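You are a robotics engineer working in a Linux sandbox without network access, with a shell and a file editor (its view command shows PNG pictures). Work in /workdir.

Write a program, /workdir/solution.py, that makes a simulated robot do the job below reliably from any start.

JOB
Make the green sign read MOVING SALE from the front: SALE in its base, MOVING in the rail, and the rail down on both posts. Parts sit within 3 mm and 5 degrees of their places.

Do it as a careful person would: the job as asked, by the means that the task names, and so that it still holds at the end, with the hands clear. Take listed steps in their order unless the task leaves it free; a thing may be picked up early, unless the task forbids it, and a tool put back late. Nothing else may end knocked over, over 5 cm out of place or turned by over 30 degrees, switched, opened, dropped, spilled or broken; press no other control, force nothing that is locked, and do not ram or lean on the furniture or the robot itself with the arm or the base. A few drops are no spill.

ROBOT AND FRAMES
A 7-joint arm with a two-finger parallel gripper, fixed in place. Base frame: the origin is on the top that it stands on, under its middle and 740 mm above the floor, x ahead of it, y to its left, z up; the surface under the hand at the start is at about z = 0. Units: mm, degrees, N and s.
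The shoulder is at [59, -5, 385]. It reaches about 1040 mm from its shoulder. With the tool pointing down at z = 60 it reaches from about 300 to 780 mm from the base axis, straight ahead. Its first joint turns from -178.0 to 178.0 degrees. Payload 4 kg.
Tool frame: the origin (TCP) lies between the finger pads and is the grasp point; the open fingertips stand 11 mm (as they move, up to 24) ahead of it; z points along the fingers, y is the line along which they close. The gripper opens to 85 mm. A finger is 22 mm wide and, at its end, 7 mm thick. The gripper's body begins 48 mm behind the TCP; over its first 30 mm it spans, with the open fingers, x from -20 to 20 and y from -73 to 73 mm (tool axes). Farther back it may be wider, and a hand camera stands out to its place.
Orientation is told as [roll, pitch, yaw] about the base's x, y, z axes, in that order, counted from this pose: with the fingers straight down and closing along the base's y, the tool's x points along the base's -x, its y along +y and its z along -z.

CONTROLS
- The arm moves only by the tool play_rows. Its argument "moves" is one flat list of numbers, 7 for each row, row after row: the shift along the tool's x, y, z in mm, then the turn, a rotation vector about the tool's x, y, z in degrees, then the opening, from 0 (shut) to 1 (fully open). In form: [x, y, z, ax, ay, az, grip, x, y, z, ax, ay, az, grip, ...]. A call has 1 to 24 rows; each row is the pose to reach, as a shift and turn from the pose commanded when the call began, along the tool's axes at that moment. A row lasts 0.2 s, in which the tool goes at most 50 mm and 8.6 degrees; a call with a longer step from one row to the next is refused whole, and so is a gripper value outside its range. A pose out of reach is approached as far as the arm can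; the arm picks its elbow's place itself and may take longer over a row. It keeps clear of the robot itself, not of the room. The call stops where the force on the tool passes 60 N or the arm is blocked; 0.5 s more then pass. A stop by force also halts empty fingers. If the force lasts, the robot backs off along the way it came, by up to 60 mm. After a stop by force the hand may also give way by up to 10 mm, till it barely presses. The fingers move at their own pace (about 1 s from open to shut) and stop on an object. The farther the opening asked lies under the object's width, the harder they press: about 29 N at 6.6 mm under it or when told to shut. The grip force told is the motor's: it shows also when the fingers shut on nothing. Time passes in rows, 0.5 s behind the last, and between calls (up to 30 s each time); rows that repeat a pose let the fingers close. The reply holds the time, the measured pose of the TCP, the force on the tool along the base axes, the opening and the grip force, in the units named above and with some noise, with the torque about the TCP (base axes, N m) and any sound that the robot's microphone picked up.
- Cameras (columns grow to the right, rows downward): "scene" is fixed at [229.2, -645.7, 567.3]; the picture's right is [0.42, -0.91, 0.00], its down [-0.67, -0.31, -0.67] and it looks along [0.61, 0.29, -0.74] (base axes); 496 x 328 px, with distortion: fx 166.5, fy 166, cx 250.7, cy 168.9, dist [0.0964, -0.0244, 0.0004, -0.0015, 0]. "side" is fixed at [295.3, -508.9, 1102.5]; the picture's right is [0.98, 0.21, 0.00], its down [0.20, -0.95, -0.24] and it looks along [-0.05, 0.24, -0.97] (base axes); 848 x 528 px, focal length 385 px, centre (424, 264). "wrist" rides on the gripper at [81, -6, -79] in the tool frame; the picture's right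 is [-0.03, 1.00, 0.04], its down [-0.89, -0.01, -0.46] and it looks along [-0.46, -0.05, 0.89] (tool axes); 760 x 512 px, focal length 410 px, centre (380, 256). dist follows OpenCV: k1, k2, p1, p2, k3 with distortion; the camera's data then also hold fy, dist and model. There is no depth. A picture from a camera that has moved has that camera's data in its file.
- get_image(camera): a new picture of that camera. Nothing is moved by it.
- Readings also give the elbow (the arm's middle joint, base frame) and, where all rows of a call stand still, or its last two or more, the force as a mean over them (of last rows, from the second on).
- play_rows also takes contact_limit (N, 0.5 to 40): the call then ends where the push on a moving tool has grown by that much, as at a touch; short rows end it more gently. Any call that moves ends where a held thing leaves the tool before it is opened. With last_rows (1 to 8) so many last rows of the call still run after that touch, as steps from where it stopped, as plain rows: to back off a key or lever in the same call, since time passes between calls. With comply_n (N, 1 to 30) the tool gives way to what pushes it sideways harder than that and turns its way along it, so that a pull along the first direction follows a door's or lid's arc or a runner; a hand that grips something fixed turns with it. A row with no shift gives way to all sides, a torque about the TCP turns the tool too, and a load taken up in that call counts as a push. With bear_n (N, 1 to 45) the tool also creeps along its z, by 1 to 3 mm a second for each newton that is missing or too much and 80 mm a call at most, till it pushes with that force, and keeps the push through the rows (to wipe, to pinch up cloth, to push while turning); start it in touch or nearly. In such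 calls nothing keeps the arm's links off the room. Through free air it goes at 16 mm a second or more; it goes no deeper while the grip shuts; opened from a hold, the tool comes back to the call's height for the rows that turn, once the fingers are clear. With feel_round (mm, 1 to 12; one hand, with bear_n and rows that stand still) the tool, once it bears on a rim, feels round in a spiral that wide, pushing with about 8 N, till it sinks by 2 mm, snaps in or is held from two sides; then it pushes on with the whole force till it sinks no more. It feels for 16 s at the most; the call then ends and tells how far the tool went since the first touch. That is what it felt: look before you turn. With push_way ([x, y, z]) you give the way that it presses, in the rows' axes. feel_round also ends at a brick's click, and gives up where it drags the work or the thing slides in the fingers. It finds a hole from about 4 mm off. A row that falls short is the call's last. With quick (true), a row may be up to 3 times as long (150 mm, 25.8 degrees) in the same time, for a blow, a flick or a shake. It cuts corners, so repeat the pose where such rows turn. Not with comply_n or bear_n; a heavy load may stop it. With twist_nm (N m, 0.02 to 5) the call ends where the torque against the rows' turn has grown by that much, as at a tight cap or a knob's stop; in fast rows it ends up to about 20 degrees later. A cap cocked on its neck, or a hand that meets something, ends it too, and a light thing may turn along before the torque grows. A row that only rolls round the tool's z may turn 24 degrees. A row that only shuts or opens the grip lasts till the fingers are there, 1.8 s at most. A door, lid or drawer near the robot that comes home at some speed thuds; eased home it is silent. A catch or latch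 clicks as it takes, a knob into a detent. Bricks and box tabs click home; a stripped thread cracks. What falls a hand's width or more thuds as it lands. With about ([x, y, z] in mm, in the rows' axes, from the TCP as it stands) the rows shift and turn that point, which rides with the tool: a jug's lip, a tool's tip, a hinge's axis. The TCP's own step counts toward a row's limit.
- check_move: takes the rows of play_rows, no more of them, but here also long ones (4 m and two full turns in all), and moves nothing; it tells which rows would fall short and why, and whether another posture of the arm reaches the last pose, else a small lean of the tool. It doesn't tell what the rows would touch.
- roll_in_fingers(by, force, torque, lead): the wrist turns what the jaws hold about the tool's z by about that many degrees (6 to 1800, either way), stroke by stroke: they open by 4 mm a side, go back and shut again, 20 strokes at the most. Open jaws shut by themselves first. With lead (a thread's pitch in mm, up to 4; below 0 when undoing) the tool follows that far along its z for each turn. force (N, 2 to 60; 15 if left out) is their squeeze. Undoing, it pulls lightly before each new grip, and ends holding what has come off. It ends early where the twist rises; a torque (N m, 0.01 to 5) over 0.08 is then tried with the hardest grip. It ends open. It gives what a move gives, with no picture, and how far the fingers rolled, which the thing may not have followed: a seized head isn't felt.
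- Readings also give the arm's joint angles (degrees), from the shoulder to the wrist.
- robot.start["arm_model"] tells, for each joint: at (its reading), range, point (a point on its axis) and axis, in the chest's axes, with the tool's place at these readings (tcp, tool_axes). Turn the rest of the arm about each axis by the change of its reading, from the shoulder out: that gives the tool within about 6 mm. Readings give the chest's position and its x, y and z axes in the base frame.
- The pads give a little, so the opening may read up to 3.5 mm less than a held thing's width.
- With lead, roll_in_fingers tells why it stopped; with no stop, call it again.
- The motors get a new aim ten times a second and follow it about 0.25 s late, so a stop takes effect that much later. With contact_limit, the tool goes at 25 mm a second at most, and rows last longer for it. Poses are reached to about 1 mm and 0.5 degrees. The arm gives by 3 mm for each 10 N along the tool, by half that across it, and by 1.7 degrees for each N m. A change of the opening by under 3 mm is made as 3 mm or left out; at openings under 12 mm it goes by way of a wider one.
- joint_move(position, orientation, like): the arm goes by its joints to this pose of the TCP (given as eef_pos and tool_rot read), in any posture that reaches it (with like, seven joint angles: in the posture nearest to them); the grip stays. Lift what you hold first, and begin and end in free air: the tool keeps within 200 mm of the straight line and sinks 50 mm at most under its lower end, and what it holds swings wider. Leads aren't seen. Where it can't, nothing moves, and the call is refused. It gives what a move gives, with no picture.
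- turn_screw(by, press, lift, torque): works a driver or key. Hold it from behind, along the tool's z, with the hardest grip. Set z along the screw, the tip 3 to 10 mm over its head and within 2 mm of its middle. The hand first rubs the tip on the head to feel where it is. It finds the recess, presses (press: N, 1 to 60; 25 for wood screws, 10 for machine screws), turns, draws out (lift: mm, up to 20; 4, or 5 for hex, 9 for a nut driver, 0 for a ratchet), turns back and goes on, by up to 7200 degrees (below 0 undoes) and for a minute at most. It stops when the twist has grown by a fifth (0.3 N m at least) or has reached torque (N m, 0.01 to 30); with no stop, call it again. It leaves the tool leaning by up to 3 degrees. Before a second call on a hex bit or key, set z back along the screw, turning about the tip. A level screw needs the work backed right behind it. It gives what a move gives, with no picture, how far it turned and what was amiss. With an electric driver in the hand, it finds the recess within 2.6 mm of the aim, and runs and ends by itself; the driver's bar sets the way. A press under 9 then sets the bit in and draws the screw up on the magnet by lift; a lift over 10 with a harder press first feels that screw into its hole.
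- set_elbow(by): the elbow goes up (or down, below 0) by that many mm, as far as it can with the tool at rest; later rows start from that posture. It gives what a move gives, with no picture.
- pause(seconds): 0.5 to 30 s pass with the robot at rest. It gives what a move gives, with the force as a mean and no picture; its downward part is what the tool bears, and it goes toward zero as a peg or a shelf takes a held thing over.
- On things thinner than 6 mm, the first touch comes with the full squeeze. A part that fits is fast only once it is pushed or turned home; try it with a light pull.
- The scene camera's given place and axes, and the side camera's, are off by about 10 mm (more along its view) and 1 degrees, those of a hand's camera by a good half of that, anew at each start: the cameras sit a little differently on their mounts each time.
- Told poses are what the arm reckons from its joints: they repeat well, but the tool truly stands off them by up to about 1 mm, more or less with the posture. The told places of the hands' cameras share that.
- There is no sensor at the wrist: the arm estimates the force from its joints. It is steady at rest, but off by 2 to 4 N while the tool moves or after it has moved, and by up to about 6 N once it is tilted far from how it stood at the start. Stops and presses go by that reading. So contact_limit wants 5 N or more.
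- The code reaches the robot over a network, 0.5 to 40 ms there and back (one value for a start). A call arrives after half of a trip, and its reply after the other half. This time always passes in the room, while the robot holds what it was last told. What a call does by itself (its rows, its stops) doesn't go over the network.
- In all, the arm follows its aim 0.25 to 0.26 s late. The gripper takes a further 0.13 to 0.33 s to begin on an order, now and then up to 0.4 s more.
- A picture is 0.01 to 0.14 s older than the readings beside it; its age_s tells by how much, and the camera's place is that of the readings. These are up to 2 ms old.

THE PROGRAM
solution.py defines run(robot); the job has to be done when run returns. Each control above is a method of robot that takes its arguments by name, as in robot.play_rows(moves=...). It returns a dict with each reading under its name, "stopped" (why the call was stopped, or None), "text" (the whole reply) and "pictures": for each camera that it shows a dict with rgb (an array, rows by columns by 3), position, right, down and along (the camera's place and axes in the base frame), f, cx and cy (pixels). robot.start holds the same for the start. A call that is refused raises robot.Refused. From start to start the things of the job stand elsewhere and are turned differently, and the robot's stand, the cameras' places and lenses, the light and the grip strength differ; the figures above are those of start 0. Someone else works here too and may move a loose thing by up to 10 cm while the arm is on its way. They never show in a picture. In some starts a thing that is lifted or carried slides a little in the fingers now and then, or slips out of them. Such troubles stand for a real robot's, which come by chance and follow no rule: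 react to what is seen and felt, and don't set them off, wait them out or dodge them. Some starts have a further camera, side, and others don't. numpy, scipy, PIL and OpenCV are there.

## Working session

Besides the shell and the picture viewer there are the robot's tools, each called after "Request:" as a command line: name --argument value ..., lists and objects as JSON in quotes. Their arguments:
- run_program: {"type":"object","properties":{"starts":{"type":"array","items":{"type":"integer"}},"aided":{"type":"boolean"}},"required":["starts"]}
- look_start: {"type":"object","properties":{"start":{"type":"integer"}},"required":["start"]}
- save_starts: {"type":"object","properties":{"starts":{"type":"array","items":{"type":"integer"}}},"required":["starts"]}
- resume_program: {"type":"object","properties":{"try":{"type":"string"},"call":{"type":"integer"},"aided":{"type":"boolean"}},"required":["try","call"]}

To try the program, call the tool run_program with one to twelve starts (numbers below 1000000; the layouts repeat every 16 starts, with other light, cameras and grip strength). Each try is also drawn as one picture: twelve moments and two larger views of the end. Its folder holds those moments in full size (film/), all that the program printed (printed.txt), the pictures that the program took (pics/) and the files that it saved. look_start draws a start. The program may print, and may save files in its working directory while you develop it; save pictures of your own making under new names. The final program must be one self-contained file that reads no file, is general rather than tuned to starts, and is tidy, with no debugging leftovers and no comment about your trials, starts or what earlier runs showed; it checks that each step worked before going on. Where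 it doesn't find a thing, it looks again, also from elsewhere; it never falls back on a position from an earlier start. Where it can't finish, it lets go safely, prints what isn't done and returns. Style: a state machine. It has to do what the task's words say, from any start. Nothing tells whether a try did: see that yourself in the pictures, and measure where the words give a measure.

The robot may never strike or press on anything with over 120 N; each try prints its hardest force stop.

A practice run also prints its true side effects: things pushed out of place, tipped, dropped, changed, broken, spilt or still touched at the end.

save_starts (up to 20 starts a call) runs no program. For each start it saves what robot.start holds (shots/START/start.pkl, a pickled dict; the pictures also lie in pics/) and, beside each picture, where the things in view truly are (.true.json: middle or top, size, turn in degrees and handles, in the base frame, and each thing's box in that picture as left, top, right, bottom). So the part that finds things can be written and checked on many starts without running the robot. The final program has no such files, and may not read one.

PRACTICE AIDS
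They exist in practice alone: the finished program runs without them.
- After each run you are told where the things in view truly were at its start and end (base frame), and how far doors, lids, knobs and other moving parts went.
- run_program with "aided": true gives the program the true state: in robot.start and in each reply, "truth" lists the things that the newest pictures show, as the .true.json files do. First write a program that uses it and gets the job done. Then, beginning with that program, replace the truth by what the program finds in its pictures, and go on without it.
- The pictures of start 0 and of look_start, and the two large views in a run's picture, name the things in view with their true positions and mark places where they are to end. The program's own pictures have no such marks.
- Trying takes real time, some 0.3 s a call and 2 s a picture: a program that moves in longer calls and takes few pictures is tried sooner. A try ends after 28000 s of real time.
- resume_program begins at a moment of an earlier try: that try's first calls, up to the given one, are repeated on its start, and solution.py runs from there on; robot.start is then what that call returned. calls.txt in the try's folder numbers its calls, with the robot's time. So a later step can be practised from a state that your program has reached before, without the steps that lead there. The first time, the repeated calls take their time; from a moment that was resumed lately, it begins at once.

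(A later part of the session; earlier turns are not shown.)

View /workdir/m.png

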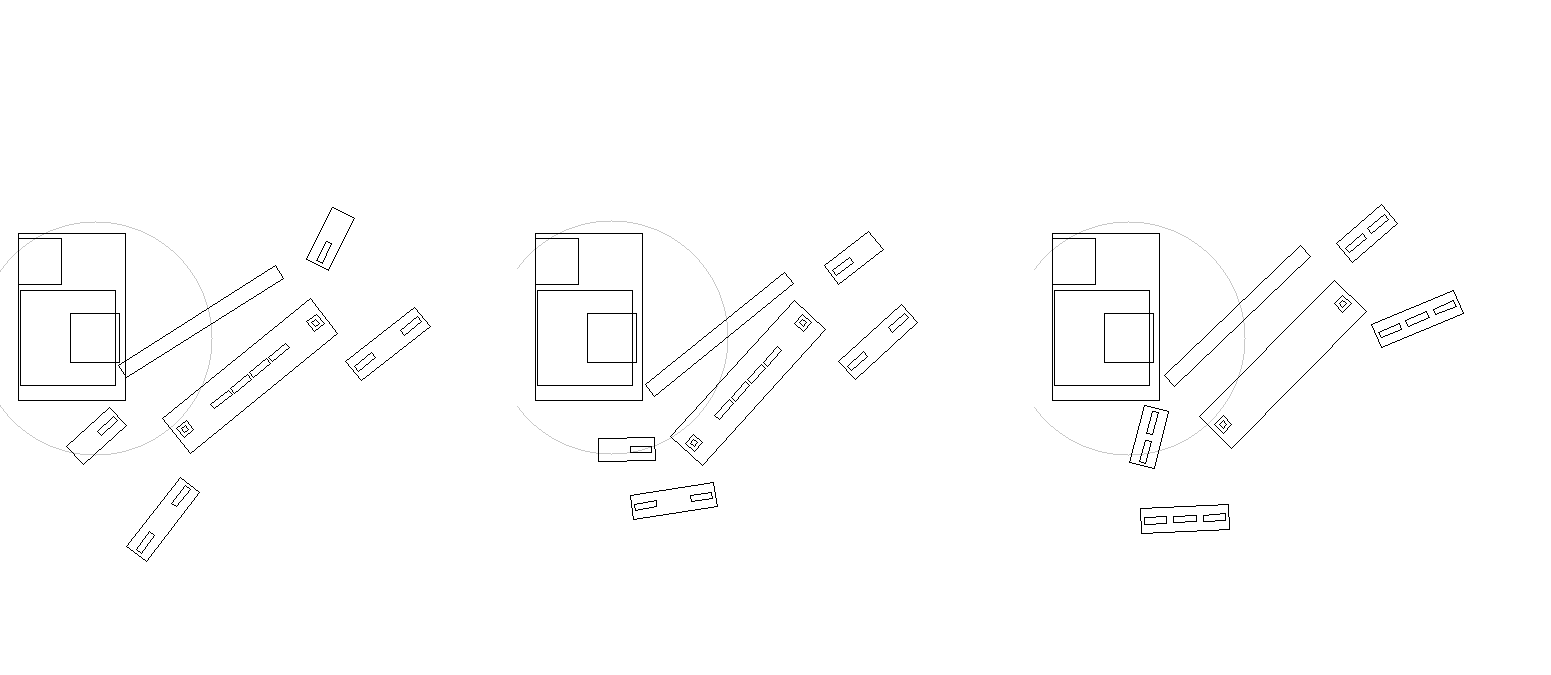

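```bash
cd /workdir && ls && wc -l src/*.py && cat src/a_head.py src/b_arm.py src/c_shapes.py
```

```text
build.sh
dev
lay.py
m.png
m_scene.png
m_side.png
m_wrist.png
pics
runs
shots
solution.py
src
src_railfirst
start0
   90 src/a_head.py
  120 src/b_arm.py
  177 src/c_shapes.py
  302 src/d_vision.py
   69 src/e_letters.py
  183 src/f_scene.py
  343 src/g_job.py
 1284 total
"""Assemble the green sign so that it reads MOVING SALE from the front."""
import itertools
from collections import namedtuple
from enum import Enum

import cv2
import numpy as np
from scipy.optimize import linear_sum_assignment
from scipy.spatial.transform import Rotation

# ---------------------------------------------------------------- poses
# A pose is a 4 x 4 matrix, in mm.

X, Y, Z = np.eye(3)


def shift(x=0.0, y=0.0, z=0.0):
    pose = np.eye(4)
    pose[:3, 3] = x, y, z
    return pose


def turn(rotvec):
    """The pose that turns by a rotation vector in degrees."""
    pose = np.eye(4)
    pose[:3, :3] = cv2.Rodrigues(np.radians(np.asarray(rotvec, float)))[0]
    return pose


def many_poses(shifts, rotvecs):
    poses = np.tile(np.eye(4), (len(shifts), 1, 1))
    poses[:, :3, 3], poses[:, :3, :3] = shifts, Rotation.from_rotvec(rotvecs, degrees=True).as_matrix()
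    return poses


def turn_of(pose):
    return Rotation.from_matrix(pose[:3, :3]).as_rotvec(degrees=True)


def inv(pose):
    return np.linalg.inv(pose)


def apply(pose, points):
    return np.asarray(points, float) @ pose[:3, :3].T + pose[:3, 3]


def flat_pose(x, y, z, yaw):
    return shift(x, y, z) @ turn(Z * yaw)


def heading(vector):
    return np.degrees(np.arctan2(vector[1], vector[0]))


def norm(vectors):
    return np.linalg.norm(vectors, axis=-1)


def unit(vectors):
    return vectors / np.maximum(norm(vectors), 1e-9)[..., None]


def angle_between(a, b):
    return np.degrees(np.arccos(np.clip(unit(a) @ unit(b), -1.0, 1.0)))


def difference(a, b):
    """How far two poses lie apart, in mm and in degrees."""
    return norm(a[:3, 3] - b[:3, 3]), norm(turn_of(inv(a) @ b))


def between(start, goal, count):
    """So many poses on the straight way from one pose to another, the goal included."""
    way = inv(start) @ goal
    return [start @ shift(*way[:3, 3] * part) @ turn(turn_of(way) * part) for part in np.arange(1, count + 1) / count]


def grid(*axes):
    return np.array(list(itertools.product(*axes)), float)


DOWN = turn(Y * 180.0)
HALF_TURN = turn(Z * 180.0)


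class Trouble(Exception):
    """A step did not go as it should."""


# ---------------------------------------------------------------- the arm

FULL_GAP = 85.0


class Arm:
    """Moves the tool to poses of the base frame and keeps the newest readings."""

    def __init__(self, robot):
        self.robot = robot
        self.reading = robot.start
        self.aim = self.pose
        self.opening = FULL_GAP
        model = robot.start["arm_model"]
        base, shoulder, elbow, wrist = np.array(model["point"])[[0, 1, 3, 5]]
        self.shoulder = np.array([base[0], base[1], shoulder[2]]) + robot.start["chest position"]
        self.upper, self.fore, self.hand = norm(np.array([elbow - shoulder, wrist - elbow, model["tcp"] - wrist]))

    @property
    def pose(self):
        pose = shift(*self.reading["eef_pos"])
        pose[:3, :3] = Rotation.from_euler("xyz", self.reading["tool_rot"], degrees=True).as_matrix()
        return pose @ DOWN

    @property
    def gap(self):
        return self.reading["finger_gap"]

    @property
    def force(self):
        return np.array(self.reading["force"])

    def polar(self, pose):
        """A tool pose as bearing and radius of the wrist, height of the tool, two leans and a spin."""
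        wrist = pose[:3, 3] - self.hand * pose[:3, 2] - self.shoulder
        bearing = heading(wrist)
        local = turn(-Z * bearing) @ pose
        lean = unit(np.cross(-Z, local[:3, 2])) * angle_between(-Z, local[:3, 2])
        spin = heading((turn(-lean) @ local)[:3, 0])
        return np.array([bearing, norm(wrist[:2]), pose[2, 3], lean[0], lean[1], spin])

    def from_polar(self, polar):
        """The tool pose for such values, drawn in to where the arm reaches."""
        bearing, radius, height, lean_x, lean_y, spin = polar
        pose = turn(Z * bearing) @ turn([lean_x, lean_y, 0.0]) @ turn(Z * (spin + 180.0)) @ DOWN
        rise = height - self.hand * pose[2, 2] - self.shoulder[2]
        radius = min(radius, np.sqrt((self.upper + self.fore - 14.0) ** 2 - rise ** 2))
        pose[:3, 3] = self.shoulder + apply(turn(Z * bearing), X * radius) + self.hand * pose[:3, 2]
        pose[2, 3] = height
        return pose

    def joints(self, pose):
        """The joint angles for a pose with the elbow straight up, or None beyond the arm's length."""
        wrist = pose[:3, 3] - self.hand * pose[:3, 2] - self.shoulder
        span = norm(wrist)
        if not self.upper - self.fore < span < self.upper + self.fore:
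            return None
        elbow = np.arccos((span ** 2 - self.upper ** 2 - self.fore ** 2) / (2.0 * self.upper * self.fore))
        lift = np.arccos(wrist[2] / span) - np.arcsin(self.fore * np.sin(elbow) / span)
        bearing, lift, elbow = heading(wrist), np.degrees(lift), np.degrees(elbow)
        rest = turn(-Y * (lift + elbow)) @ turn(-Z * bearing) @ pose @ HALF_TURN
        bend = angle_between(rest[:3, 2], Z)
        return np.array([bearing, lift, 0.0, elbow, -heading(rest[:, 2]), bend, -heading([-rest[2, 0], rest[2, 1]])])

    def strain(self, pose):
        """Zero for a pose well within the joints' ranges, more near their ends, infinite beyond."""
        joints = self.joints(pose)
        if joints is None:
            return np.inf
        bearing, _, _, elbow, roll, bend, spin = np.abs(joints)
        if bearing > 125.0 or not 15.0 < elbow < 142.0 or bend > 112.0 or spin > 174.0 or roll > 110.0:
            return np.inf
        excess = [(35.0 - elbow) / 15.0, (elbow - 125.0) / 10.0, (18.0 - bend) / 10.0, (spin - 150.0) / 20.0]
        return float(np.sum(np.maximum(excess, 0.0) ** 2))

    def play(self, poses, opening=None, **options):
        """Play one row for each pose. False if the arm was stopped on the way."""
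        self.opening = self.opening if opening is None else opening
        for first in range(0, len(poses), 24):
            batch = poses[first:first + 24]
            steps = [inv(self.aim) @ pose for pose in batch]
            rows = [[*step[:3, 3], *turn_of(step), self.opening / FULL_GAP] for step in steps]
            self.reading = self.robot.play_rows(moves=np.ravel(rows).tolist(), **options)
            self.aim = batch[-1]
            if self.reading["stopped"] or difference(self.aim, self.pose)[0] > 12.0:
                self.aim = self.pose
                return False
        return True

    def line(self, goal, step=40.0, settle=0, **options):
        """Go straight to a pose, by at most `step` mm a row. False if the arm was stopped on the way."""
        distance, angle = difference(self.aim, goal)
        count = int(max(distance / step, angle / min(8.0, step))) + 1
        return self.play(between(self.aim, goal, count) + [goal] * settle, **options)

    def swing(self, goal):
        """Go round the first joint to a pose, with the elbow up. False if the arm was stopped on the way."""
        start, end = self.polar(self.aim), self.polar(goal)
        stops = np.linspace(start, end, int(abs(end[0] - start[0]) / 60.0) + 2)
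        return all(self.hop(first, last) for first, last in zip(stops, stops[1:]))

    def hop(self, start, end):
        """One stretch of a swing: by the joints, or by rows where that is refused."""
        pose = self.from_polar(end)
        angles = Rotation.from_matrix((pose @ DOWN)[:3, :3]).as_euler("xyz", degrees=True)
        if self.joints(pose) is None:
            return False
        try:
            self.reading = self.robot.joint_move(position=pose[:3, 3].tolist(), orientation=angles.tolist(),
                                                 like=self.joints(pose).tolist())
        except self.robot.Refused:
            count = int(np.sum(np.abs(end - start) / [3.0, 40.0, 40.0, 5.0, 5.0, 8.0])) + 2
            return self.play([self.from_polar(polar) for polar in np.linspace(start, end, count)])
        self.aim = self.pose if self.reading["stopped"] else pose
        return not self.reading["stopped"]

    def set_fingers(self, opening):
        return self.play([self.aim] * 3, opening)


# ---------------------------------------------------------------- shapes
# Sizes at scale 1; all parts share one scale, which is measured. A part's origin is the middle of its
# underside, a tile's the middle of its shoulder. x runs along the part and the front faces -y.

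BASE_SIZE = (430.0, 100.0, 30.0)
RAIL_SIZE = (420.0, 34.0, 22.0)
TILE_SIZE = (50.0, 12.0, 62.0)
TENON_SIZE = (32.0, 12.0, 12.0)
RACK_CELL = (66.0, 56.0, 22.0)
SLOT_PITCH, SLOT_LENGTH, SLOT_WIDTH = 56.0, 33.6, 14.2
POST_X, POST_RADIUS, POST_SHOULDER, PIN_RADIUS, PIN_TOP = 190.0, 14.0, 104.0, 6.0, 139.0


class Shape:
    """Boxes that hide what lies behind them, and points along the edges that a camera can find."""

    def __init__(self, paint=None, size=None, slots=()):
        self.paint, self.size, self.slots = paint, size, slots
        self.boxes = np.zeros((0, 2, 3))
        self.edges = np.zeros(0, [("point", float, 3), ("along", float, 3), ("face", float, 3), ("flank", float, 3),
                                  ("depth", float), ("contrast", float), ("sharp", bool), ("outline", bool)])

    def add_edge(self, start, end, face, flank, spacing, depth=0.0, contrast=0.0, sharp=True, outline=False):
        """An edge between two faces, given by their normals. `contrast` is +1 if it gets lighter towards the flank."""
        start, end = np.array(start, float), np.array(end, float)
        count = max(3, int(norm(end - start) / spacing))
        rows = [(start + (end - start) * part, unit(end - start), face, flank, depth, contrast, sharp, outline)
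                for part in np.arange(1, count + 1) / (count + 1)]
        self.edges = np.append(self.edges, np.array(rows, self.edges.dtype))

    def add_box(self, size, x=0.0, y=0.0, z=0.0, spacing=None, standing=True):
        """A box with the middle of its underside at x, y, z. Of a standing box only the top edges are sharp."""
        half = np.array(size) / 2.0
        middle = np.array([x, y, z + half[2]])
        self.boxes = np.append(self.boxes, [[middle - half, middle + half]], axis=0)
        if spacing is None:
            return
        for face, flank in itertools.combinations([Z, X, -X, Y, -Y, -Z], 2):
            if face @ flank == 0:
                centre, reach = middle + (face + flank) * half, np.cross(face, flank) * half
                self.add_edge(centre - reach, centre + reach, face, flank, spacing, depth=abs(flank @ size),
                              sharp=face[2] > 0 or not standing, outline=True)

    def add_mouths(self):
        half = np.array([SLOT_LENGTH, SLOT_WIDTH, 0.0]) / 2.0
        for x, inward in itertools.product(self.slots, [X, -X, Y, -Y]):
            centre, reach = [x, 0.0, self.size[2]] - inward * half, np.cross(Z, inward) * half
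            self.add_edge(centre - reach, centre + reach, Z, inward, 4.0, contrast=-1.0)


def slot_row(count, pitch):
    return (np.arange(count) - (count - 1) / 2.0) * pitch


def base_shape():
    shape = Shape("green", BASE_SIZE, slot_row(4, SLOT_PITCH))
    shape.add_box(BASE_SIZE, spacing=7.0)
    shape.add_mouths()
    for x in (-POST_X, POST_X):
        shape.add_box((2 * POST_RADIUS, 2 * POST_RADIUS, POST_SHOULDER), x)
        shape.add_box((2 * PIN_RADIUS, 2 * PIN_RADIUS, PIN_TOP), x)
    return shape


def rail_shape():
    shape = Shape("green", RAIL_SIZE, slot_row(6, SLOT_PITCH))
    shape.add_box(RAIL_SIZE, spacing=6.0)
    shape.add_mouths()
    return shape


def rack_shape(count):
    shape = Shape("wood", (count * RACK_CELL[0], *RACK_CELL[1:]), slot_row(count, RACK_CELL[0]))
    shape.add_box(shape.size, spacing=5.0)
    return shape


def tile_shape():
    shape = Shape("ivory", TILE_SIZE)
    shape.add_box(TILE_SIZE, spacing=2.0, standing=False)
    shape.add_box(TENON_SIZE, z=-TENON_SIZE[2])
    return shape


def fingertip(gap):
    """How far the fingertips stand ahead of the TCP."""
    return np.interp(gap, [0.0, 12.0, 25.0, 35.0, 50.0, 65.0, 85.0], [24.3, 24.2, 23.5, 22.6, 20.4, 17.1, 11.0])


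def finger_shape(gap):
    """The two finger pads, in the tool frame."""
    shape, tip, length = Shape(), fingertip(gap), 37.4
    for side in (-1.0, 1.0):
        inner, seam, outer = side * (gap / 2.0 + np.array([0.1, 1.6, 6.7]))
        out = side * Y
        shape.add_edge((-11, inner, tip - 30), (-11, inner, tip - 4), -out, -X, 1.5, contrast=1.0)
        shape.add_edge((-7, inner, tip), (7, inner, tip), -out, Z, 1.5, contrast=1.0)
        shape.add_edge((11, seam, tip), (11, outer, tip), X, Z, 1.0, contrast=1.0)
        shape.add_edge((11, seam, tip - length), (11, outer, tip - length), X, -Z, 1.0, contrast=-1.0)
        shape.add_edge((11, seam, tip - length), (11, seam, tip - 2), X, -out, 2.0, contrast=-1.0)
        shape.add_edge((11, outer, tip - length), (11, outer, tip - 14), X, out, 2.0, contrast=-1.0)
    return shape


def hand_boxes(gap):
    """Boxes round the pads, the fingers, the gripper's body, the hand camera and the wrist, in the tool frame."""
    half, tip = gap / 2.0, fingertip(gap)
    one_side = [[(-11, half, tip - 38), (11, half + 8, tip)],
                [(-9, half + 7, tip - 38), (9, half + 17, tip - 8)],
                [(-14, half + 1, tip - 56), (14, half + 27, tip - 36)],
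                [(-20, half + 3, -85), (20, min(75, half + 52), tip - 52)]]
    other_side = [[(low[0], -high[1], low[2]), (high[0], -low[1], high[2])] for low, high in one_side]
    body = [[(-20, -40, -80), (20, 40, -48)], [(-42, -66, -150), (42, 66, -78)],
            [(-100, -48, -330), (48, 48, -150)], [(40, -28, -130), (112, 28, -66)]]
    return np.array(one_side + other_side + body, float)


class Body:
    """A shape at a pose. A holder lists the tile in each of its slots."""

    def __init__(self, shape, pose, scale=1.0):
        self.shape, self.pose, self.scale = shape, pose, scale
        self.tiles = [None] * len(shape.slots)

    def seat(self, slot):
        """The pose of a tile that stands in a slot and faces the front."""
        return self.pose @ shift(self.shape.slots[slot] * self.scale, 0.0, self.shape.size[2] * self.scale)

    def boxes(self):
        """The boxes of the body and of its tiles, in its own frame."""
        width, thick, height = TILE_SIZE
        tiles = [[(x - width / 2, -thick / 2 - 1, self.shape.size[2]), (x + width / 2, thick / 2 + 1, self.shape.size[2] + height)]
                 for x, tile in zip(self.shape.slots, self.tiles) if tile]
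        return np.concatenate([self.shape.boxes, np.reshape(tiles, (-1, 2, 3))]) * self.scale

    def edges(self):
        """The body's edge points, with those of its tiles where the slots are snug, as the sign's are."""
        edges = [self.shape.edges]
        for x, tile in zip(self.shape.slots, self.tiles):
            if tile and self.shape.paint == "green":
                edges.append(tile.shape.edges[::2].copy())
                edges[-1]["point"] += x, 0.0, self.shape.size[2]
                edges[-1]["outline"] = False
        return np.concatenate(edges)


def hidden(eye, points, pose, boxes):
    """Which points lie behind any of the boxes, seen from the eye."""
    back = inv(pose)
    eye = apply(back, eye)
    rays = apply(back, points) - eye
    rays = np.where(np.abs(rays) < 1e-9, 1e-9, rays)
    cuts = (boxes[None] - eye) / rays[:, None, None, :]
    enter, leave = cuts.min(axis=2).max(axis=2), cuts.max(axis=2).min(axis=2)
    return ((enter < leave) & (enter > 0.0) & (enter < 1.0 - 0.8 / norm(rays)[:, None])).any(axis=1)


def placed_boxes(solids):
    """Middles, axes and half sizes of the boxes in a list of (pose, boxes)."""
    middles = np.concatenate([apply(pose, boxes.mean(axis=1)) for pose, boxes in solids])
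    axes = np.concatenate([np.repeat(pose[None, :3, :3], len(boxes), axis=0) for pose, boxes in solids])
    halves = np.concatenate([(boxes[:, 1] - boxes[:, 0]) / 2.0 for _, boxes in solids])
    return middles, axes.transpose(0, 2, 1), halves


def clearance(solids, others):
    """A lower bound of the distance between two lists of (pose, boxes); negative if they overlap."""
    (middle_a, axes_a, half_a), (middle_b, axes_b, half_b) = placed_boxes(solids), placed_boxes(others)
    a, b = np.indices((len(middle_a), len(middle_b))).reshape(2, -1)
    crossed = np.cross(axes_a[a][:, :, None], axes_b[b][:, None]).reshape(-1, 9, 3)
    ways = unit(np.concatenate([axes_a[a], axes_b[b], crossed + 1e-6], axis=1))
    apart = np.abs(ways @ (middle_b[b] - middle_a[a])[:, :, None])
    for axes, half in ((axes_a[a], half_a[a]), (axes_b[b], half_b[b])):
        apart -= np.abs(ways @ axes.transpose(0, 2, 1)) @ half[:, :, None]
    return apart.max(axis=1).min()
```

```bash
cd /workdir && cat src/d_vision.py src/e_letters.py
```

```text
# ---------------------------------------------------------------- seeing

def camera_pose(picture):
    pose = shift(*picture["position"])
    axes = np.column_stack([picture["right"], picture["down"], picture["along"]])
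    pose[:3, :3] = Rotation.from_matrix(axes).as_matrix()
    return pose


def sample(image, pixels):
    """The image's values at pixel places of any array shape."""
    flat = pixels.reshape(len(pixels), -1, 2).astype(np.float32)
    values = [cv2.remap(image, rows, None, cv2.INTER_LINEAR, borderMode=cv2.BORDER_REPLICATE)
              for rows in np.array_split(flat, len(flat) // 30000 + 1)]
    return np.concatenate(values).reshape(pixels.shape[:-1] + image.shape[2:])


def ramp(values, low, high):
    return np.clip((values - low) / (high - low), 0.0, 1.0)


class Eye:
    """The wrist camera: where it truly sits on the hand, and its colour cast."""

    def __init__(self, arm):
        self.arm = arm
        self.told_mount = inv(arm.pose) @ camera_pose(arm.robot.start["pictures"]["wrist"])
        self.mount = self.told_mount
        self.white = np.ones(3, np.float32)

    def look(self):
        return View(self, self.arm.robot.get_image(camera="wrist")["pictures"]["wrist"], self.arm.gap)


class View:
    """One picture of the wrist camera."""

    def __init__(self, eye, picture, gap):
        self.eye, self.gap = eye, gap
        self.tool = camera_pose(picture) @ inv(eye.told_mount)
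        self.focal, self.centre = picture["f"], np.array([picture["cx"], picture["cy"]]) - 0.5
        self.image = cv2.GaussianBlur(np.asarray(picture["rgb"], np.float32), (0, 0), 0.7)
        self.limits = np.array(self.image.shape[1::-1])
        self.masks, self.fields = {}, {}

    @property
    def pose(self):
        return self.tool @ self.eye.mount

    def project(self, points):
        local = apply(inv(self.pose), points)
        return self.centre + self.focal * local[..., :2] / np.maximum(local[..., 2:], 1.0)

    def rays(self, pixels):
        flat = (np.asarray(pixels, float) - self.centre) / self.focal
        return np.concatenate([flat, np.ones_like(flat[..., :1])], axis=-1) @ self.pose[:3, :3].T

    def shows(self, points, bodies=(), margin=3.0):
        """Which points are in the picture and not behind the hand, grown by `margin`, or one of the bodies."""
        pixels, eye = self.project(points), self.pose[:3, 3]
        seen = ((pixels > 4.0) & (pixels < self.limits - 5.0)).all(axis=1)
        solids = [(body.pose, body.boxes()) for body in bodies]
        if margin is not None:
            solids.append((self.tool, hand_boxes(self.gap)[:8] + np.array([[-margin], [margin]])))
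        for pose, boxes in solids:
            seen[seen] = ~hidden(eye, points[seen], pose, boxes)
        return seen

    def mask(self, paint):
        """How well each pixel matches a paint, from 0 to 1."""
        if not self.masks:
            red, green, blue = np.moveaxis(np.log(self.image / self.eye.white + 4.0), 2, 0)
            self.masks = {"green": ramp(green - 0.8 * red - 0.2 * blue, 0.07, 0.19),
                          "wood": ramp(red - blue, 0.18, 0.36) * ramp(red - green, 0.04, 0.14),
                          "red": ramp(red - green, 0.15, 0.7)}
        return self.masks[paint]

    def edge_field(self, blur):
        """The way that edges run at each pixel, as cosine and sine of twice their angle; faint edges count too."""
        if blur not in self.fields:
            down, right = np.gradient(np.log(self.image + 25.0), axis=(0, 1))
            xx, yy, xy = (right * right).mean(axis=2), (down * down).mean(axis=2), (right * down).mean(axis=2)
            grain = 5.0 * np.median(xx + yy) + 0.004 ** 2
            field = np.dstack([yy - xx, -2.0 * xy]) / (xx + yy + grain)[..., None]
            self.fields[blur] = cv2.GaussianBlur(field, (0, 0), blur)
        return self.fields[blur]

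    def edge_support(self, edges, scale, poses, blur):
        """For each of many poses of a part and each of its edge points: the picture's support, and whether it faces us."""
        local = (inv(self.pose) @ poses).astype(np.float32)
        points, along, face, flank = [edges[name].astype(np.float32) @ local[:, :3, :3].transpose(0, 2, 1)
                                      for name in ("point", "along", "face", "flank")]
        points = points * scale + local[:, None, :3, 3]
        flat = points[..., :2] / points[..., 2:]
        pixels = self.centre + self.focal * flat
        x, y = np.moveaxis(unit(along[..., :2] - flat * along[..., 2:]), 2, 0)
        field = sample(self.edge_field(blur), pixels)
        facing = ((points * face).sum(axis=2) < 0) | ((points * flank).sum(axis=2) < 0)
        inside = ((pixels > 2.0) & (pixels < self.limits - 3.0)).all(axis=2)
        return field[..., 0] * (x * x - y * y) + field[..., 1] * 2.0 * x * y, facing & inside


class Trace:
    """The edge points of one body that a view shows, and where the picture has them."""

    def __init__(self, view, body, others, outline, margin=3.0):
        self.view, self.body = view, body
        edges = body.edges()
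        points = edges["point"] * body.scale
        sight = unit(apply(inv(body.pose), view.pose[:3, 3]) - points)
        face, flank = (sight * edges["face"]).sum(axis=1), (sight * edges["flank"]).sum(axis=1)
        pixels = self.pixels_of(points)
        along = unit(self.pixels_of(points + edges["along"]) - pixels)
        normal = along[:, ::-1] * [1.0, -1.0]
        outward = edges["flank"] + edges["face"] if outline else np.cross(edges["face"], np.cross(edges["flank"], edges["face"]))
        normal *= np.sign(((self.pixels_of(points + outward) - pixels) * normal).sum(axis=1))[:, None]
        if outline:
            keep = edges["outline"] & ((face > 0) != (flank > 0))
        else:
            foot = self.pixels_of(points - edges["face"] * edges["depth"][:, None])
            width = np.abs(((foot - pixels) * normal).sum(axis=1))
            keep = edges["sharp"] & (face > 0.05) & ~((flank > 0) & (width > 0.5) & (width < 4.0))
        keep[keep] = view.shows(apply(body.pose, (points + 2.0 * edges["face"])[keep]), {body, *others}, margin)
        self.edges, self.pixels, self.along, self.normal = edges[keep], pixels[keep], along[keep], normal[keep]
        self.found = self.pixels
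        self.valid = np.zeros(len(self.pixels), bool)

    def pixels_of(self, points):
        return self.view.project(apply(self.body.pose, points))

    def profiles(self, image, reach):
        across, beside = np.arange(-reach, reach + 1.0), np.array([-1.5, 0.0, 1.5])
        pixels = (self.pixels[:, None, None] + self.normal[:, None, None] * across[:, None, None]
                  + self.along[:, None, None] * beside[:, None])
        return sample(image, pixels).mean(axis=2)

    def take_peaks(self, strength, least):
        reach = strength.shape[1] // 2
        left, middle, right = strength[:, :-2], strength[:, 1:-1], strength[:, 2:]
        offsets = np.arange(1.0 - reach, reach)
        peaks = middle * (middle >= left) * (middle > right) * (middle > least)
        best = np.arange(len(peaks)), np.argmax(peaks * np.exp(-(offsets / reach) ** 2), axis=1)
        bend = np.minimum(left[best] + right[best] - 2.0 * middle[best], -1e-6)
        offset = offsets[best[1]] + np.clip(0.5 * (left[best] - right[best]) / bend, -0.5, 0.5)
        self.found, self.valid = self.pixels + self.normal * offset[:, None], peaks[best] > 0

    def find_outline(self, reach):
        """Look for the end of the body's paint within `reach` pixels."""
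        if len(self.pixels):
            paint = self.profiles(self.view.mask(self.body.shape.paint), reach + 3)
            self.take_peaks((paint[:, :-4] + paint[:, 1:-3] - paint[:, 3:-1] - paint[:, 4:]) / 2.0, 0.4)
        return self

    def find_edges(self, reach):
        """Look for a step in brightness or colour within `reach` pixels."""
        if len(self.pixels):
            colours = self.profiles(self.view.image, reach + 2)
            steps = (colours[:, 2:] - colours[:, :-2]) / 2.0
            contrast = self.edges["contrast"][:, None]
            self.take_peaks(np.where(contrast == 0, norm(steps) / np.sqrt(3.0), steps.mean(axis=2) * contrast), 2.0)
        return self

    def errors(self):
        pixels = self.pixels_of(self.edges["point"] * self.body.scale)
        return ((pixels - self.found) * self.normal).sum(axis=1)[self.valid]


def adjust(place, values, spreads, traces, tolerance):
    """Robust least squares: the values, each near zero by its spread, with which `place` best fits the traces."""
    spreads = np.asarray(spreads, float)

    def errors(trial):
        place(trial)
        return np.concatenate([trace.errors() for trace in traces])

    now = errors(values)
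    slopes = np.column_stack([(errors(values + 0.01 * step) - now) / 0.01 for step in np.eye(len(values))])
    change = np.zeros(len(values))
    for loosen in (4.0, 2.0, 1.0, 1.0, 1.0):
        weights = 0.3 / (1.0 + ((now + slopes @ change) / (tolerance * loosen)) ** 2) ** 2
        weighted = slopes.T * weights
        change = -np.linalg.solve(weighted @ slopes + np.diag(spreads ** -2), weighted @ now + values / spreads ** 2)
    place(values + change)
    return values + change


def agreement(traces, tolerance):
    """The share of the edge points in view that were found where they belong; NaN if hardly any are in view."""
    good = sum(np.count_nonzero(np.abs(trace.errors()) < tolerance) for trace in traces)
    count = sum(len(trace.pixels) for trace in traces)
    return good / count if count >= 25 else np.nan


def nudged(pose, values):
    return pose @ shift(*values[:3]) @ turn(values[3:6])


def find_fingers(views):
    """Shift the camera's mount till the open fingers' edges lie where the pictures have them."""
    view = views[0]
    light = np.log(np.max([each.image.mean(axis=2) for each in views], axis=0) + 10.0)
    for step, span in ((1.8, 27.0), (0.4, 2.4)):
        trace = Trace(view, Body(finger_shape(view.gap), view.tool), (), False, None)
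        local = apply(inv(view.eye.mount), trace.edges["point"])
        offsets = grid(*[np.arange(-span, span + 0.1, step)] * 3)
        moved = (local - offsets[:, None]).astype(np.float32)
        pixels = view.centre + view.focal * moved[..., :2] / moved[..., 2:]
        smooth, across = cv2.GaussianBlur(light, (0, 0), 2.0 * step), trace.normal * 3.0 * step
        score = (sample(smooth, pixels + across) - sample(smooth, pixels - across)) @ trace.edges["contrast"]
        view.eye.mount = view.eye.mount @ shift(*offsets[np.argmax(score)])


def find_white(views):
    """Take the colour cast from the lighter half of what the views show, which is mostly the table."""
    colours = np.concatenate([view.image[::6, ::6].reshape(-1, 3) for view in views])
    colours = colours[colours.max(axis=1) < 250.0]
    white = np.median(colours[colours.sum(axis=1) > np.median(colours.sum(axis=1))], axis=0)
    views[0].eye.white = white / white.mean()


class PaintMap:
    """Where the views show one paint, as a map of a level plane."""

    CELL = 4.0
    XS, YS = np.arange(-350.0, 1100.0, CELL), np.arange(-1000.0, 1000.0, CELL)

    def __init__(self, views, paint, height):
        self.points = grid(self.XS, self.YS, [height])
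        total, count = np.zeros((2, len(self.points)), np.float32)
        for view in views:
            seen = view.shows(self.points)
            pixels = view.project(self.points).reshape(len(self.XS), -1, 2)
            total += seen * sample(view.mask(paint), pixels).ravel()
            count += seen
        self.evidence = (total + 0.03) / (count + 0.1)

    def best_rectangle(self, length, width):
        """Score, x, y and yaw of the best place for a painted rectangle with bare surroundings."""
        cells = int((length / 2.0 + 30.0) / self.CELL)
        offsets = grid(*[np.arange(-cells, cells + 1) * self.CELL] * 2, [0.0])
        evidence, found = self.evidence.reshape(len(self.XS), -1), []
        for yaw in np.arange(0.0, 180.0, 3.0):
            outside = (np.abs(apply(turn(-Z * yaw), offsets)[:, :2]) - [length / 2.0, width / 2.0]).max(axis=1)
            inside, ring = outside < 2.0, (outside > 12.0) & (outside < 24.0)
            kernel = inside / inside.sum() - ring / ring.sum()
            scores = cv2.filter2D(evidence, -1, kernel.reshape(2 * cells + 1, -1)).ravel()
            found.append((scores.max(), *self.points[scores.argmax(), :2], yaw))
        return max(found)

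    def erase(self, body, margin):
        half = np.array(body.shape.size[:2]) * body.scale / 2.0 + margin
        self.evidence[(np.abs(apply(inv(body.pose), self.points)[:, :2]) < half).all(axis=1)] = 0.0


def fit(body, views, others, spreads, outline=(), edges=(4, 3, 2), margin=3.0):
    """Move a body to where the views show it, and tell how well it then agrees with them.

    `spreads` say how far it may shift and turn along its own axes; `outline` and `edges` are the
    reaches in pixels of the coarse rounds, by its paint, and of the fine ones.
    """
    start, values = body.pose, np.zeros(6)

    def place(trial):
        body.pose = nudged(start, trial)

    for reach in outline:
        traces = [Trace(view, body, others, True, margin).find_outline(reach) for view in views]
        values = adjust(place, values, spreads, traces, reach / 3.0)
    for reach in edges:
        traces = [Trace(view, body, others, False, margin).find_edges(reach) for view in views]
        values = adjust(place, values, spreads, traces, reach / 3.0)
    return agreement(traces, 1.3)


def calibrate(views, bodies, others):
    """Fit the camera's mount, the parts' scale, the table's height and the bodies' places together."""
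    eye, starts, scale = views[0].eye, [body.pose for body in bodies], bodies[0].scale
    so_far = inv(eye.told_mount) @ eye.mount
    values = np.concatenate([so_far[:3, 3], turn_of(so_far), np.zeros(2 + 3 * len(bodies))])
    spreads = [6.0] * 3 + [0.6] * 3 + [5.0, 8.0] + [15.0, 15.0, 4.0] * len(bodies)
    pads = finger_shape(FULL_GAP)

    def place(trial):
        eye.mount = nudged(eye.told_mount, trial)
        for body, start, (x, y, yaw) in zip(bodies, starts, trial[8:].reshape(-1, 3)):
            body.scale, body.pose = scale + trial[6] / 100.0, start @ flat_pose(x, y, trial[7], yaw)

    for reach, outline in ((24, True), (14, True), (8, True), (5, True), (4, False), (3, False), (2, False)):
        traces = [Trace(view, body, others, outline) for view in views for body in bodies]
        traces = [trace.find_outline(reach) if outline else trace.find_edges(reach) for trace in traces]
        fingers = [Trace(view, Body(pads, view.tool), (), False, None).find_edges(min(reach, 4)) for view in views]
        values = adjust(place, values, spreads, traces + fingers, reach / 3.0)
    return min(agreement(traces, 1.3), agreement(fingers, 1.3))


def face_patch(view, pose, xs, zs, others):
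    """Pixel places of a grid on the x-z plane of a pose, and which of them are in sight."""
    points = apply(pose, grid(zs, [0.0], xs)[:, ::-1])
    seen = view.shows(points - 1.5 * pose[:3, 1], others) & (unit(view.pose[:3, 3] - points) @ pose[:3, 1] < -0.15)
    return view.project(points).reshape(len(zs), -1, 2), seen.reshape(len(zs), -1)


# ---------------------------------------------------------------- letters

BASE_WORD, RAIL_WORD = "SALE", "MOVING"
LETTERS = BASE_WORD + RAIL_WORD
TYPEFACE = {
    RAIL_WORD: """
        ............. ............. ............. .....+++..... ............. .............
        ............. ............. +##.......##+ .....###..... ..++......++. .....+++.....
        .+++.....+++. ...+#####+... .##+.....+##. .....###..... .+###....+##. ..+######+...
        .###....+###. ..####+####.. .###.....###. .....###..... .+###+...+##. .+###+++###..
        .###+...####. .+##.....##+. .+##.....##+. .....###..... .+####...+##. .###.....##..
        .####...#+##. .##+.....+##. ..##+...+##.. .....###..... .+#+##+..+##. .##..........
        .##+#..+#+##. +##.......##. ..###...###.. .....###..... .+#++##..+##. .##..........
        .##.#+.##.##. +##.......##. ..+##...##+.. .....###..... .+#+.##+.+##. .##....+++++.
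        .##.##.#+.##. +##.......##. ...##+.+##... .....###..... .+#+..##.+##. .##....#####.
        .##.+#+#..##. .##......+##. ...+##.+##... .....###..... .+#+..+##+##. .##+.....+##.
        .##.+###..##. .##+.....##+. ...+##.##+... .....###..... .+#+...##+##. .+##.....+##.
        .##..##+..##. .+##+..+###.. ....##+##.... .....###..... .+#+...+####. ..+##++++##+.
        .#+..+#...#+. ..+######+... ....+###+.... .....###..... .+#+....####. ...+######+..
        ............. ....++++..... .....###..... .....###..... .+#+.....##+. .............
        ............. ............. ......+...... .....+#+..... ............. .............""",
    BASE_WORD: """
        ............. ............. ..++......... .............
        ...+#####+... .....+++..... .+##+........ .+##########.
        ..#########.. ....+###+.... .+##+........ .##########+.
        .###....+##+. ....####+.... .+##+........ .###.........
        .###.....+... ....##.##.... .+##+........ .###.........
        .###+........ ...+#+.##+... .+##+........ .###.........
        .+####++..... ...##+.+##... .+##+........ .###+++++++..
        ..+#######+.. ..+##...##... .+##+........ .##########..
        .....++####+. ..+##...##+.. .+##+........ .###+++++++..
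        .........###. ..#########.. .+##+........ .###.........
        .........+##. .+##+++++##.. .+##+........ .###.........
        .##+.....+##. .###.....##+. .+##+........ .###.........
        .###+++++##+. .##+.....+##. .+##+........ .###++++####.
        ..+#######+.. .##.......##. .+##########. .###########.
        ....+++++.... ............. .+##########. .++++++......""",
}


def face_ink(view, pose, scale, others):
    """The red on the front face of a tile at a pose, in 1 mm cells, and which cells are in sight."""
    face = pose @ shift(y=-TILE_SIZE[1] / 2.0 * scale)
    pixels, seen = face_patch(view, face, np.arange(-24.0, 25.0) * scale, np.arange(58.0, 3.0, -1.0) * scale, others)
    return sample(view.mask("red"), pixels), seen


def glyph(letter):
    """A letter's ink in 1 mm cells; a character of TYPEFACE stands for 3 x 3 mm."""
    word = next(word for word in TYPEFACE if letter in word)
    rows = TYPEFACE[word].split()[word.index(letter)::len(word)]
    cells = np.array([[".+#".index(mark) / 2.0 for mark in row] for row in rows], np.float32)
    return cv2.resize(np.pad(cells, 1), None, fx=3, fy=3)


def likeness(ink):
    """The correlation of a face's ink with each of LETTERS."""
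    ink = cv2.GaussianBlur(np.pad(ink.astype(np.float32), 3), (0, 0), 1.0)
    return np.array([cv2.matchTemplate(ink, glyph(letter), cv2.TM_CCOEFF_NORMED).max() for letter in LETTERS])


def printed_share(view, pose, scale, others):
    """How much of the front face of a sign base at a pose is covered by light print."""
    face = pose @ shift(y=-BASE_SIZE[1] / 2.0 * scale)
    pixels, seen = face_patch(view, face, np.arange(-90.0, 91.0) * scale, np.arange(7.0, 24.0) * scale, others)
    light = sample(view.image, pixels).mean(axis=2)[seen]
    return np.mean(light > 1.5 * np.percentile(light, 25)) if len(light) > 600 else np.nan
```

```bash
cd /workdir && cat src/f_scene.py
```

```text
# ---------------------------------------------------------------- the workplace

STAND = np.array([[(-110, -138, 62), (128, 232, 104)], [(-105, -105, 0), (105, 105, 62)],
                  [(5, -55, 100), (115, 55, 450)], [(-110, 120, 100), (-15, 220, 1200)]], float)

# How far a fit may shift (mm) and turn (degrees) a part along its own axes.
ON_TABLE = (15.0, 15.0, 0.6, 0.05, 0.05, 8.0)
IN_PLACE = (2.0, 2.0, 0.4, 0.05, 0.05, 1.5)


class Tile(Body):
    """A letter tile. It stands in a holder's slot, or has a pose of its own while it is held or lies about."""

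    def __init__(self, scale):
        self.letter = self.holder = self.slot = None
        self.backwards = False
        super().__init__(tile_shape(), np.eye(4), scale)

    @property
    def pose(self):
        return self.holder.seat(self.slot) @ turn(Z * 180.0 * self.backwards) if self.holder else self.own_pose

    @pose.setter
    def pose(self, pose):
        if self.holder:
            self.holder.tiles[self.slot] = None
        self.own_pose, self.holder, self.slot = pose, None, None

    def put(self, holder, slot, backwards=False):
        self.holder, self.slot, self.backwards = holder, slot, backwards
        holder.tiles[slot] = self


class Workplace:
    """The robot among the parts: what stands where, and how to move and look without touching it."""

    def __init__(self, robot):
        self.arm = Arm(robot)
        self.eye = Eye(self.arm)
        self.stand = Body(Shape(), np.eye(4))
        self.stand.shape.boxes = STAND
        self.base = self.rail = None
        self.racks, self.tiles = [], []
        self.table, self.scale = 0.0, 0.97
        self.load = self.grip = None

    def holders(self):
        return [body for body in (self.base, self.rail, *self.racks) if body]

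    def bodies(self, without=None):
        loose = [tile for tile in self.tiles if not tile.holder]
        return [body for body in (self.stand, *self.holders(), *loose) if body is not without]

    def obstacles(self, without=None):
        """The table and all bodies but one, by default the load, as a list of (pose, boxes)."""
        table = np.array([[(-2000, -2000, self.table - 50), (2000, 2000, self.table)]])
        return [(np.eye(4), table)] + [(body.pose, body.boxes()) for body in self.bodies(without or self.load)]

    def hand(self, pose):
        """The hand and its load at a tool pose, as a list of (pose, boxes)."""
        solids = [(pose, hand_boxes(self.arm.gap))]
        return solids + [(pose @ self.grip, self.load.boxes())] if self.load else solids

    def clear_between(self, start, goal, margin):
        return all(self.arm.strain(pose) < np.inf and clearance(self.hand(pose), self.obstacles()) > margin
                   for pose in between(start, goal, 8))

    def aloft(self, pose):
        """The pose, raised till the hand and its load are well over all parts."""
        tops = [self.table + PIN_TOP] + [body.pose[2, 3] + body.boxes()[:, 1, 2].max()
                                         for body in self.holders() if body is not self.load]
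        middles, axes, halves = placed_boxes(self.hand(pose))
        lowest = np.min(middles[:, 2] - (np.abs(axes[:, :, 2]) * halves).sum(axis=1))
        return self.arm.from_polar(self.arm.polar(shift(z=max(0.0, max(tops) + 35.0 - lowest)) @ pose))

    def insist(self, arrived):
        if not arrived:
            raise Trouble(f"the arm did not arrive ({self.arm.reading['stopped'] or 'out of reach'})")

    def move(self, goal, **options):
        self.insist(self.arm.line(goal, **options))

    def rise(self):
        if difference(self.arm.aim, self.aloft(self.arm.aim))[0] > 5.0:
            self.move(self.aloft(self.arm.aim))

    def travel(self, goal):
        """Go to a pose: straight if it is near and the way is free, else over all parts."""
        arm = self.arm
        distance, angle = difference(arm.aim, goal)
        same_way = abs(arm.polar(goal)[5] - arm.polar(arm.aim)[5]) < 40.0
        if not (distance < 160.0 and angle < 30.0 and same_way and self.clear_between(arm.aim, goal, 8.0)):
            self.rise()
            self.insist(arm.swing(self.aloft(goal)))
        self.move(goal, settle=1)

    def look(self):
        view = self.eye.look()
        if self.load:
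            self.load.pose = view.tool @ self.grip
        return view

    def viewpoint(self, points, stations):
        """The easiest tool pose that shows the points from one of the camera places; earlier places are preferred."""
        arm, lens = self.arm, View(self.eye, self.arm.robot.start["pictures"]["wrist"], FULL_GAP)
        bearing, spin_now = heading(points.mean(axis=0) - arm.shoulder), arm.polar(arm.aim)[5]
        options = []
        for lean_x, lean_y, spin in grid([-30, -15, 0, 15, 30], np.arange(-60, 31, 15), np.arange(-160, 161, 20)):
            attitude = arm.from_polar([bearing, 0.0, 0.0, lean_x, lean_y, spin])
            for rank, station in enumerate(stations):
                lens.tool = shift(*station - (attitude @ self.eye.mount)[:3, 3]) @ attitude
                off_centre = np.abs(lens.project(points) / lens.centre - 1.0).max()
                if off_centre < 0.93:
                    effort = np.hypot(lean_x, lean_y) / 40.0 + abs(spin - spin_now) / 150.0 + arm.strain(lens.tool)
                    options.append((0.7 * rank + effort + off_centre, lens.tool))
        for cost, lens.tool in sorted(options, key=lambda option: option[0]):
            if (cost < np.inf and lens.shows(points, margin=5.0).all()
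                    and clearance(self.hand(lens.tool), self.obstacles()) > 25.0):
                return lens.tool
        return None

    def look_at(self, points, stations):
        """A view of the points from one of the camera places, or None if the arm reaches none."""
        pose = self.viewpoint(points, stations)
        if pose is None:
            return None
        self.travel(pose)
        return self.look()

    def overview(self, offset):
        """Views from high up that cover the table, turned by `offset` degrees."""
        arm, views = self.arm, []
        side = -1.0 if arm.polar(arm.aim)[0] < 0 else 1.0
        slant = angle_between(self.eye.mount[:3, 2], Z)
        for bearing, pitch in ((72, 7), (24, 7), (-24, 7), (-72, 7), (-48, -17), (48, -17)):
            self.travel(arm.from_polar([side * bearing + offset, 315.0, 480.0, 0.0, -slant - pitch, 0.0]))
            views.append(self.look())
        return views

    def find_sign(self, views):
        paint, found = PaintMap(views, "green", self.table + 18.0), []
        for shape in (base_shape(), rail_shape()):
            _, x, y, yaw = paint.best_rectangle(shape.size[0] * self.scale, shape.size[1] * self.scale)
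            found.append(Body(shape, flat_pose(x, y, self.table, yaw), self.scale))
            paint.erase(found[-1], 15.0)
        return found

    def find_racks(self, views):
        """The racks, each with a tile of unknown letter in every slot."""
        paint, racks = PaintMap(views, "wood", self.table + 14.0), []
        for _ in range(8):
            sizes = {count: paint.best_rectangle(count * RACK_CELL[0] * self.scale, RACK_CELL[1] * self.scale)
                     for count in (2, 3)}
            count = max(sizes, key=lambda count: sizes[count][0] * np.sqrt(count))
            _, x, y, yaw = sizes[count]
            rack = Body(rack_shape(count), flat_pose(x, y, self.table, yaw), self.scale)
            for slot in range(count):
                Tile(self.scale).put(rack, slot)
            paint.erase(rack, 12.0)
            q = fit(rack, views, self.bodies() + racks, ON_TABLE, (14, 8, 4))
            note('  rack', count, q, sizes[count])  #dbg
            if q > 0.5:
                racks.append(rack)
            if sum(len(rack.tiles) for rack in racks) == len(LETTERS):
                return racks
        raise Trouble("the racks were not found")

    def confirm(self, body, view=None):
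        """Correct a body's pose by a view from where the hand is; if that fails, by one from higher up."""
        before = body.pose
        q = fit(body, [view or self.look()], self.bodies(), IN_PLACE, (8, 4))
        note('  confirm', body.shape.size[0], '%.2f' % q, (inv(before) @ body.pose)[:3, 3], turn_of(inv(before) @ body.pose))  #dbg
        if q < 0.45:
            body.pose = before
            raise Trouble("a part is no longer where it was")

    def over_table(self, points):
        """Whether the points lie between the things that stand on the table, and so over it."""
        feet = [apply(body.pose, grid(*body.boxes()[0].T)) for body in self.holders()] + [np.zeros((1, 3))]
        hull = cv2.convexHull(np.concatenate(feet)[:, :2].astype(np.float32))
        return all(cv2.pointPolygonTest(hull, (x, y), True) > -20.0 for x, y, _ in points)
```

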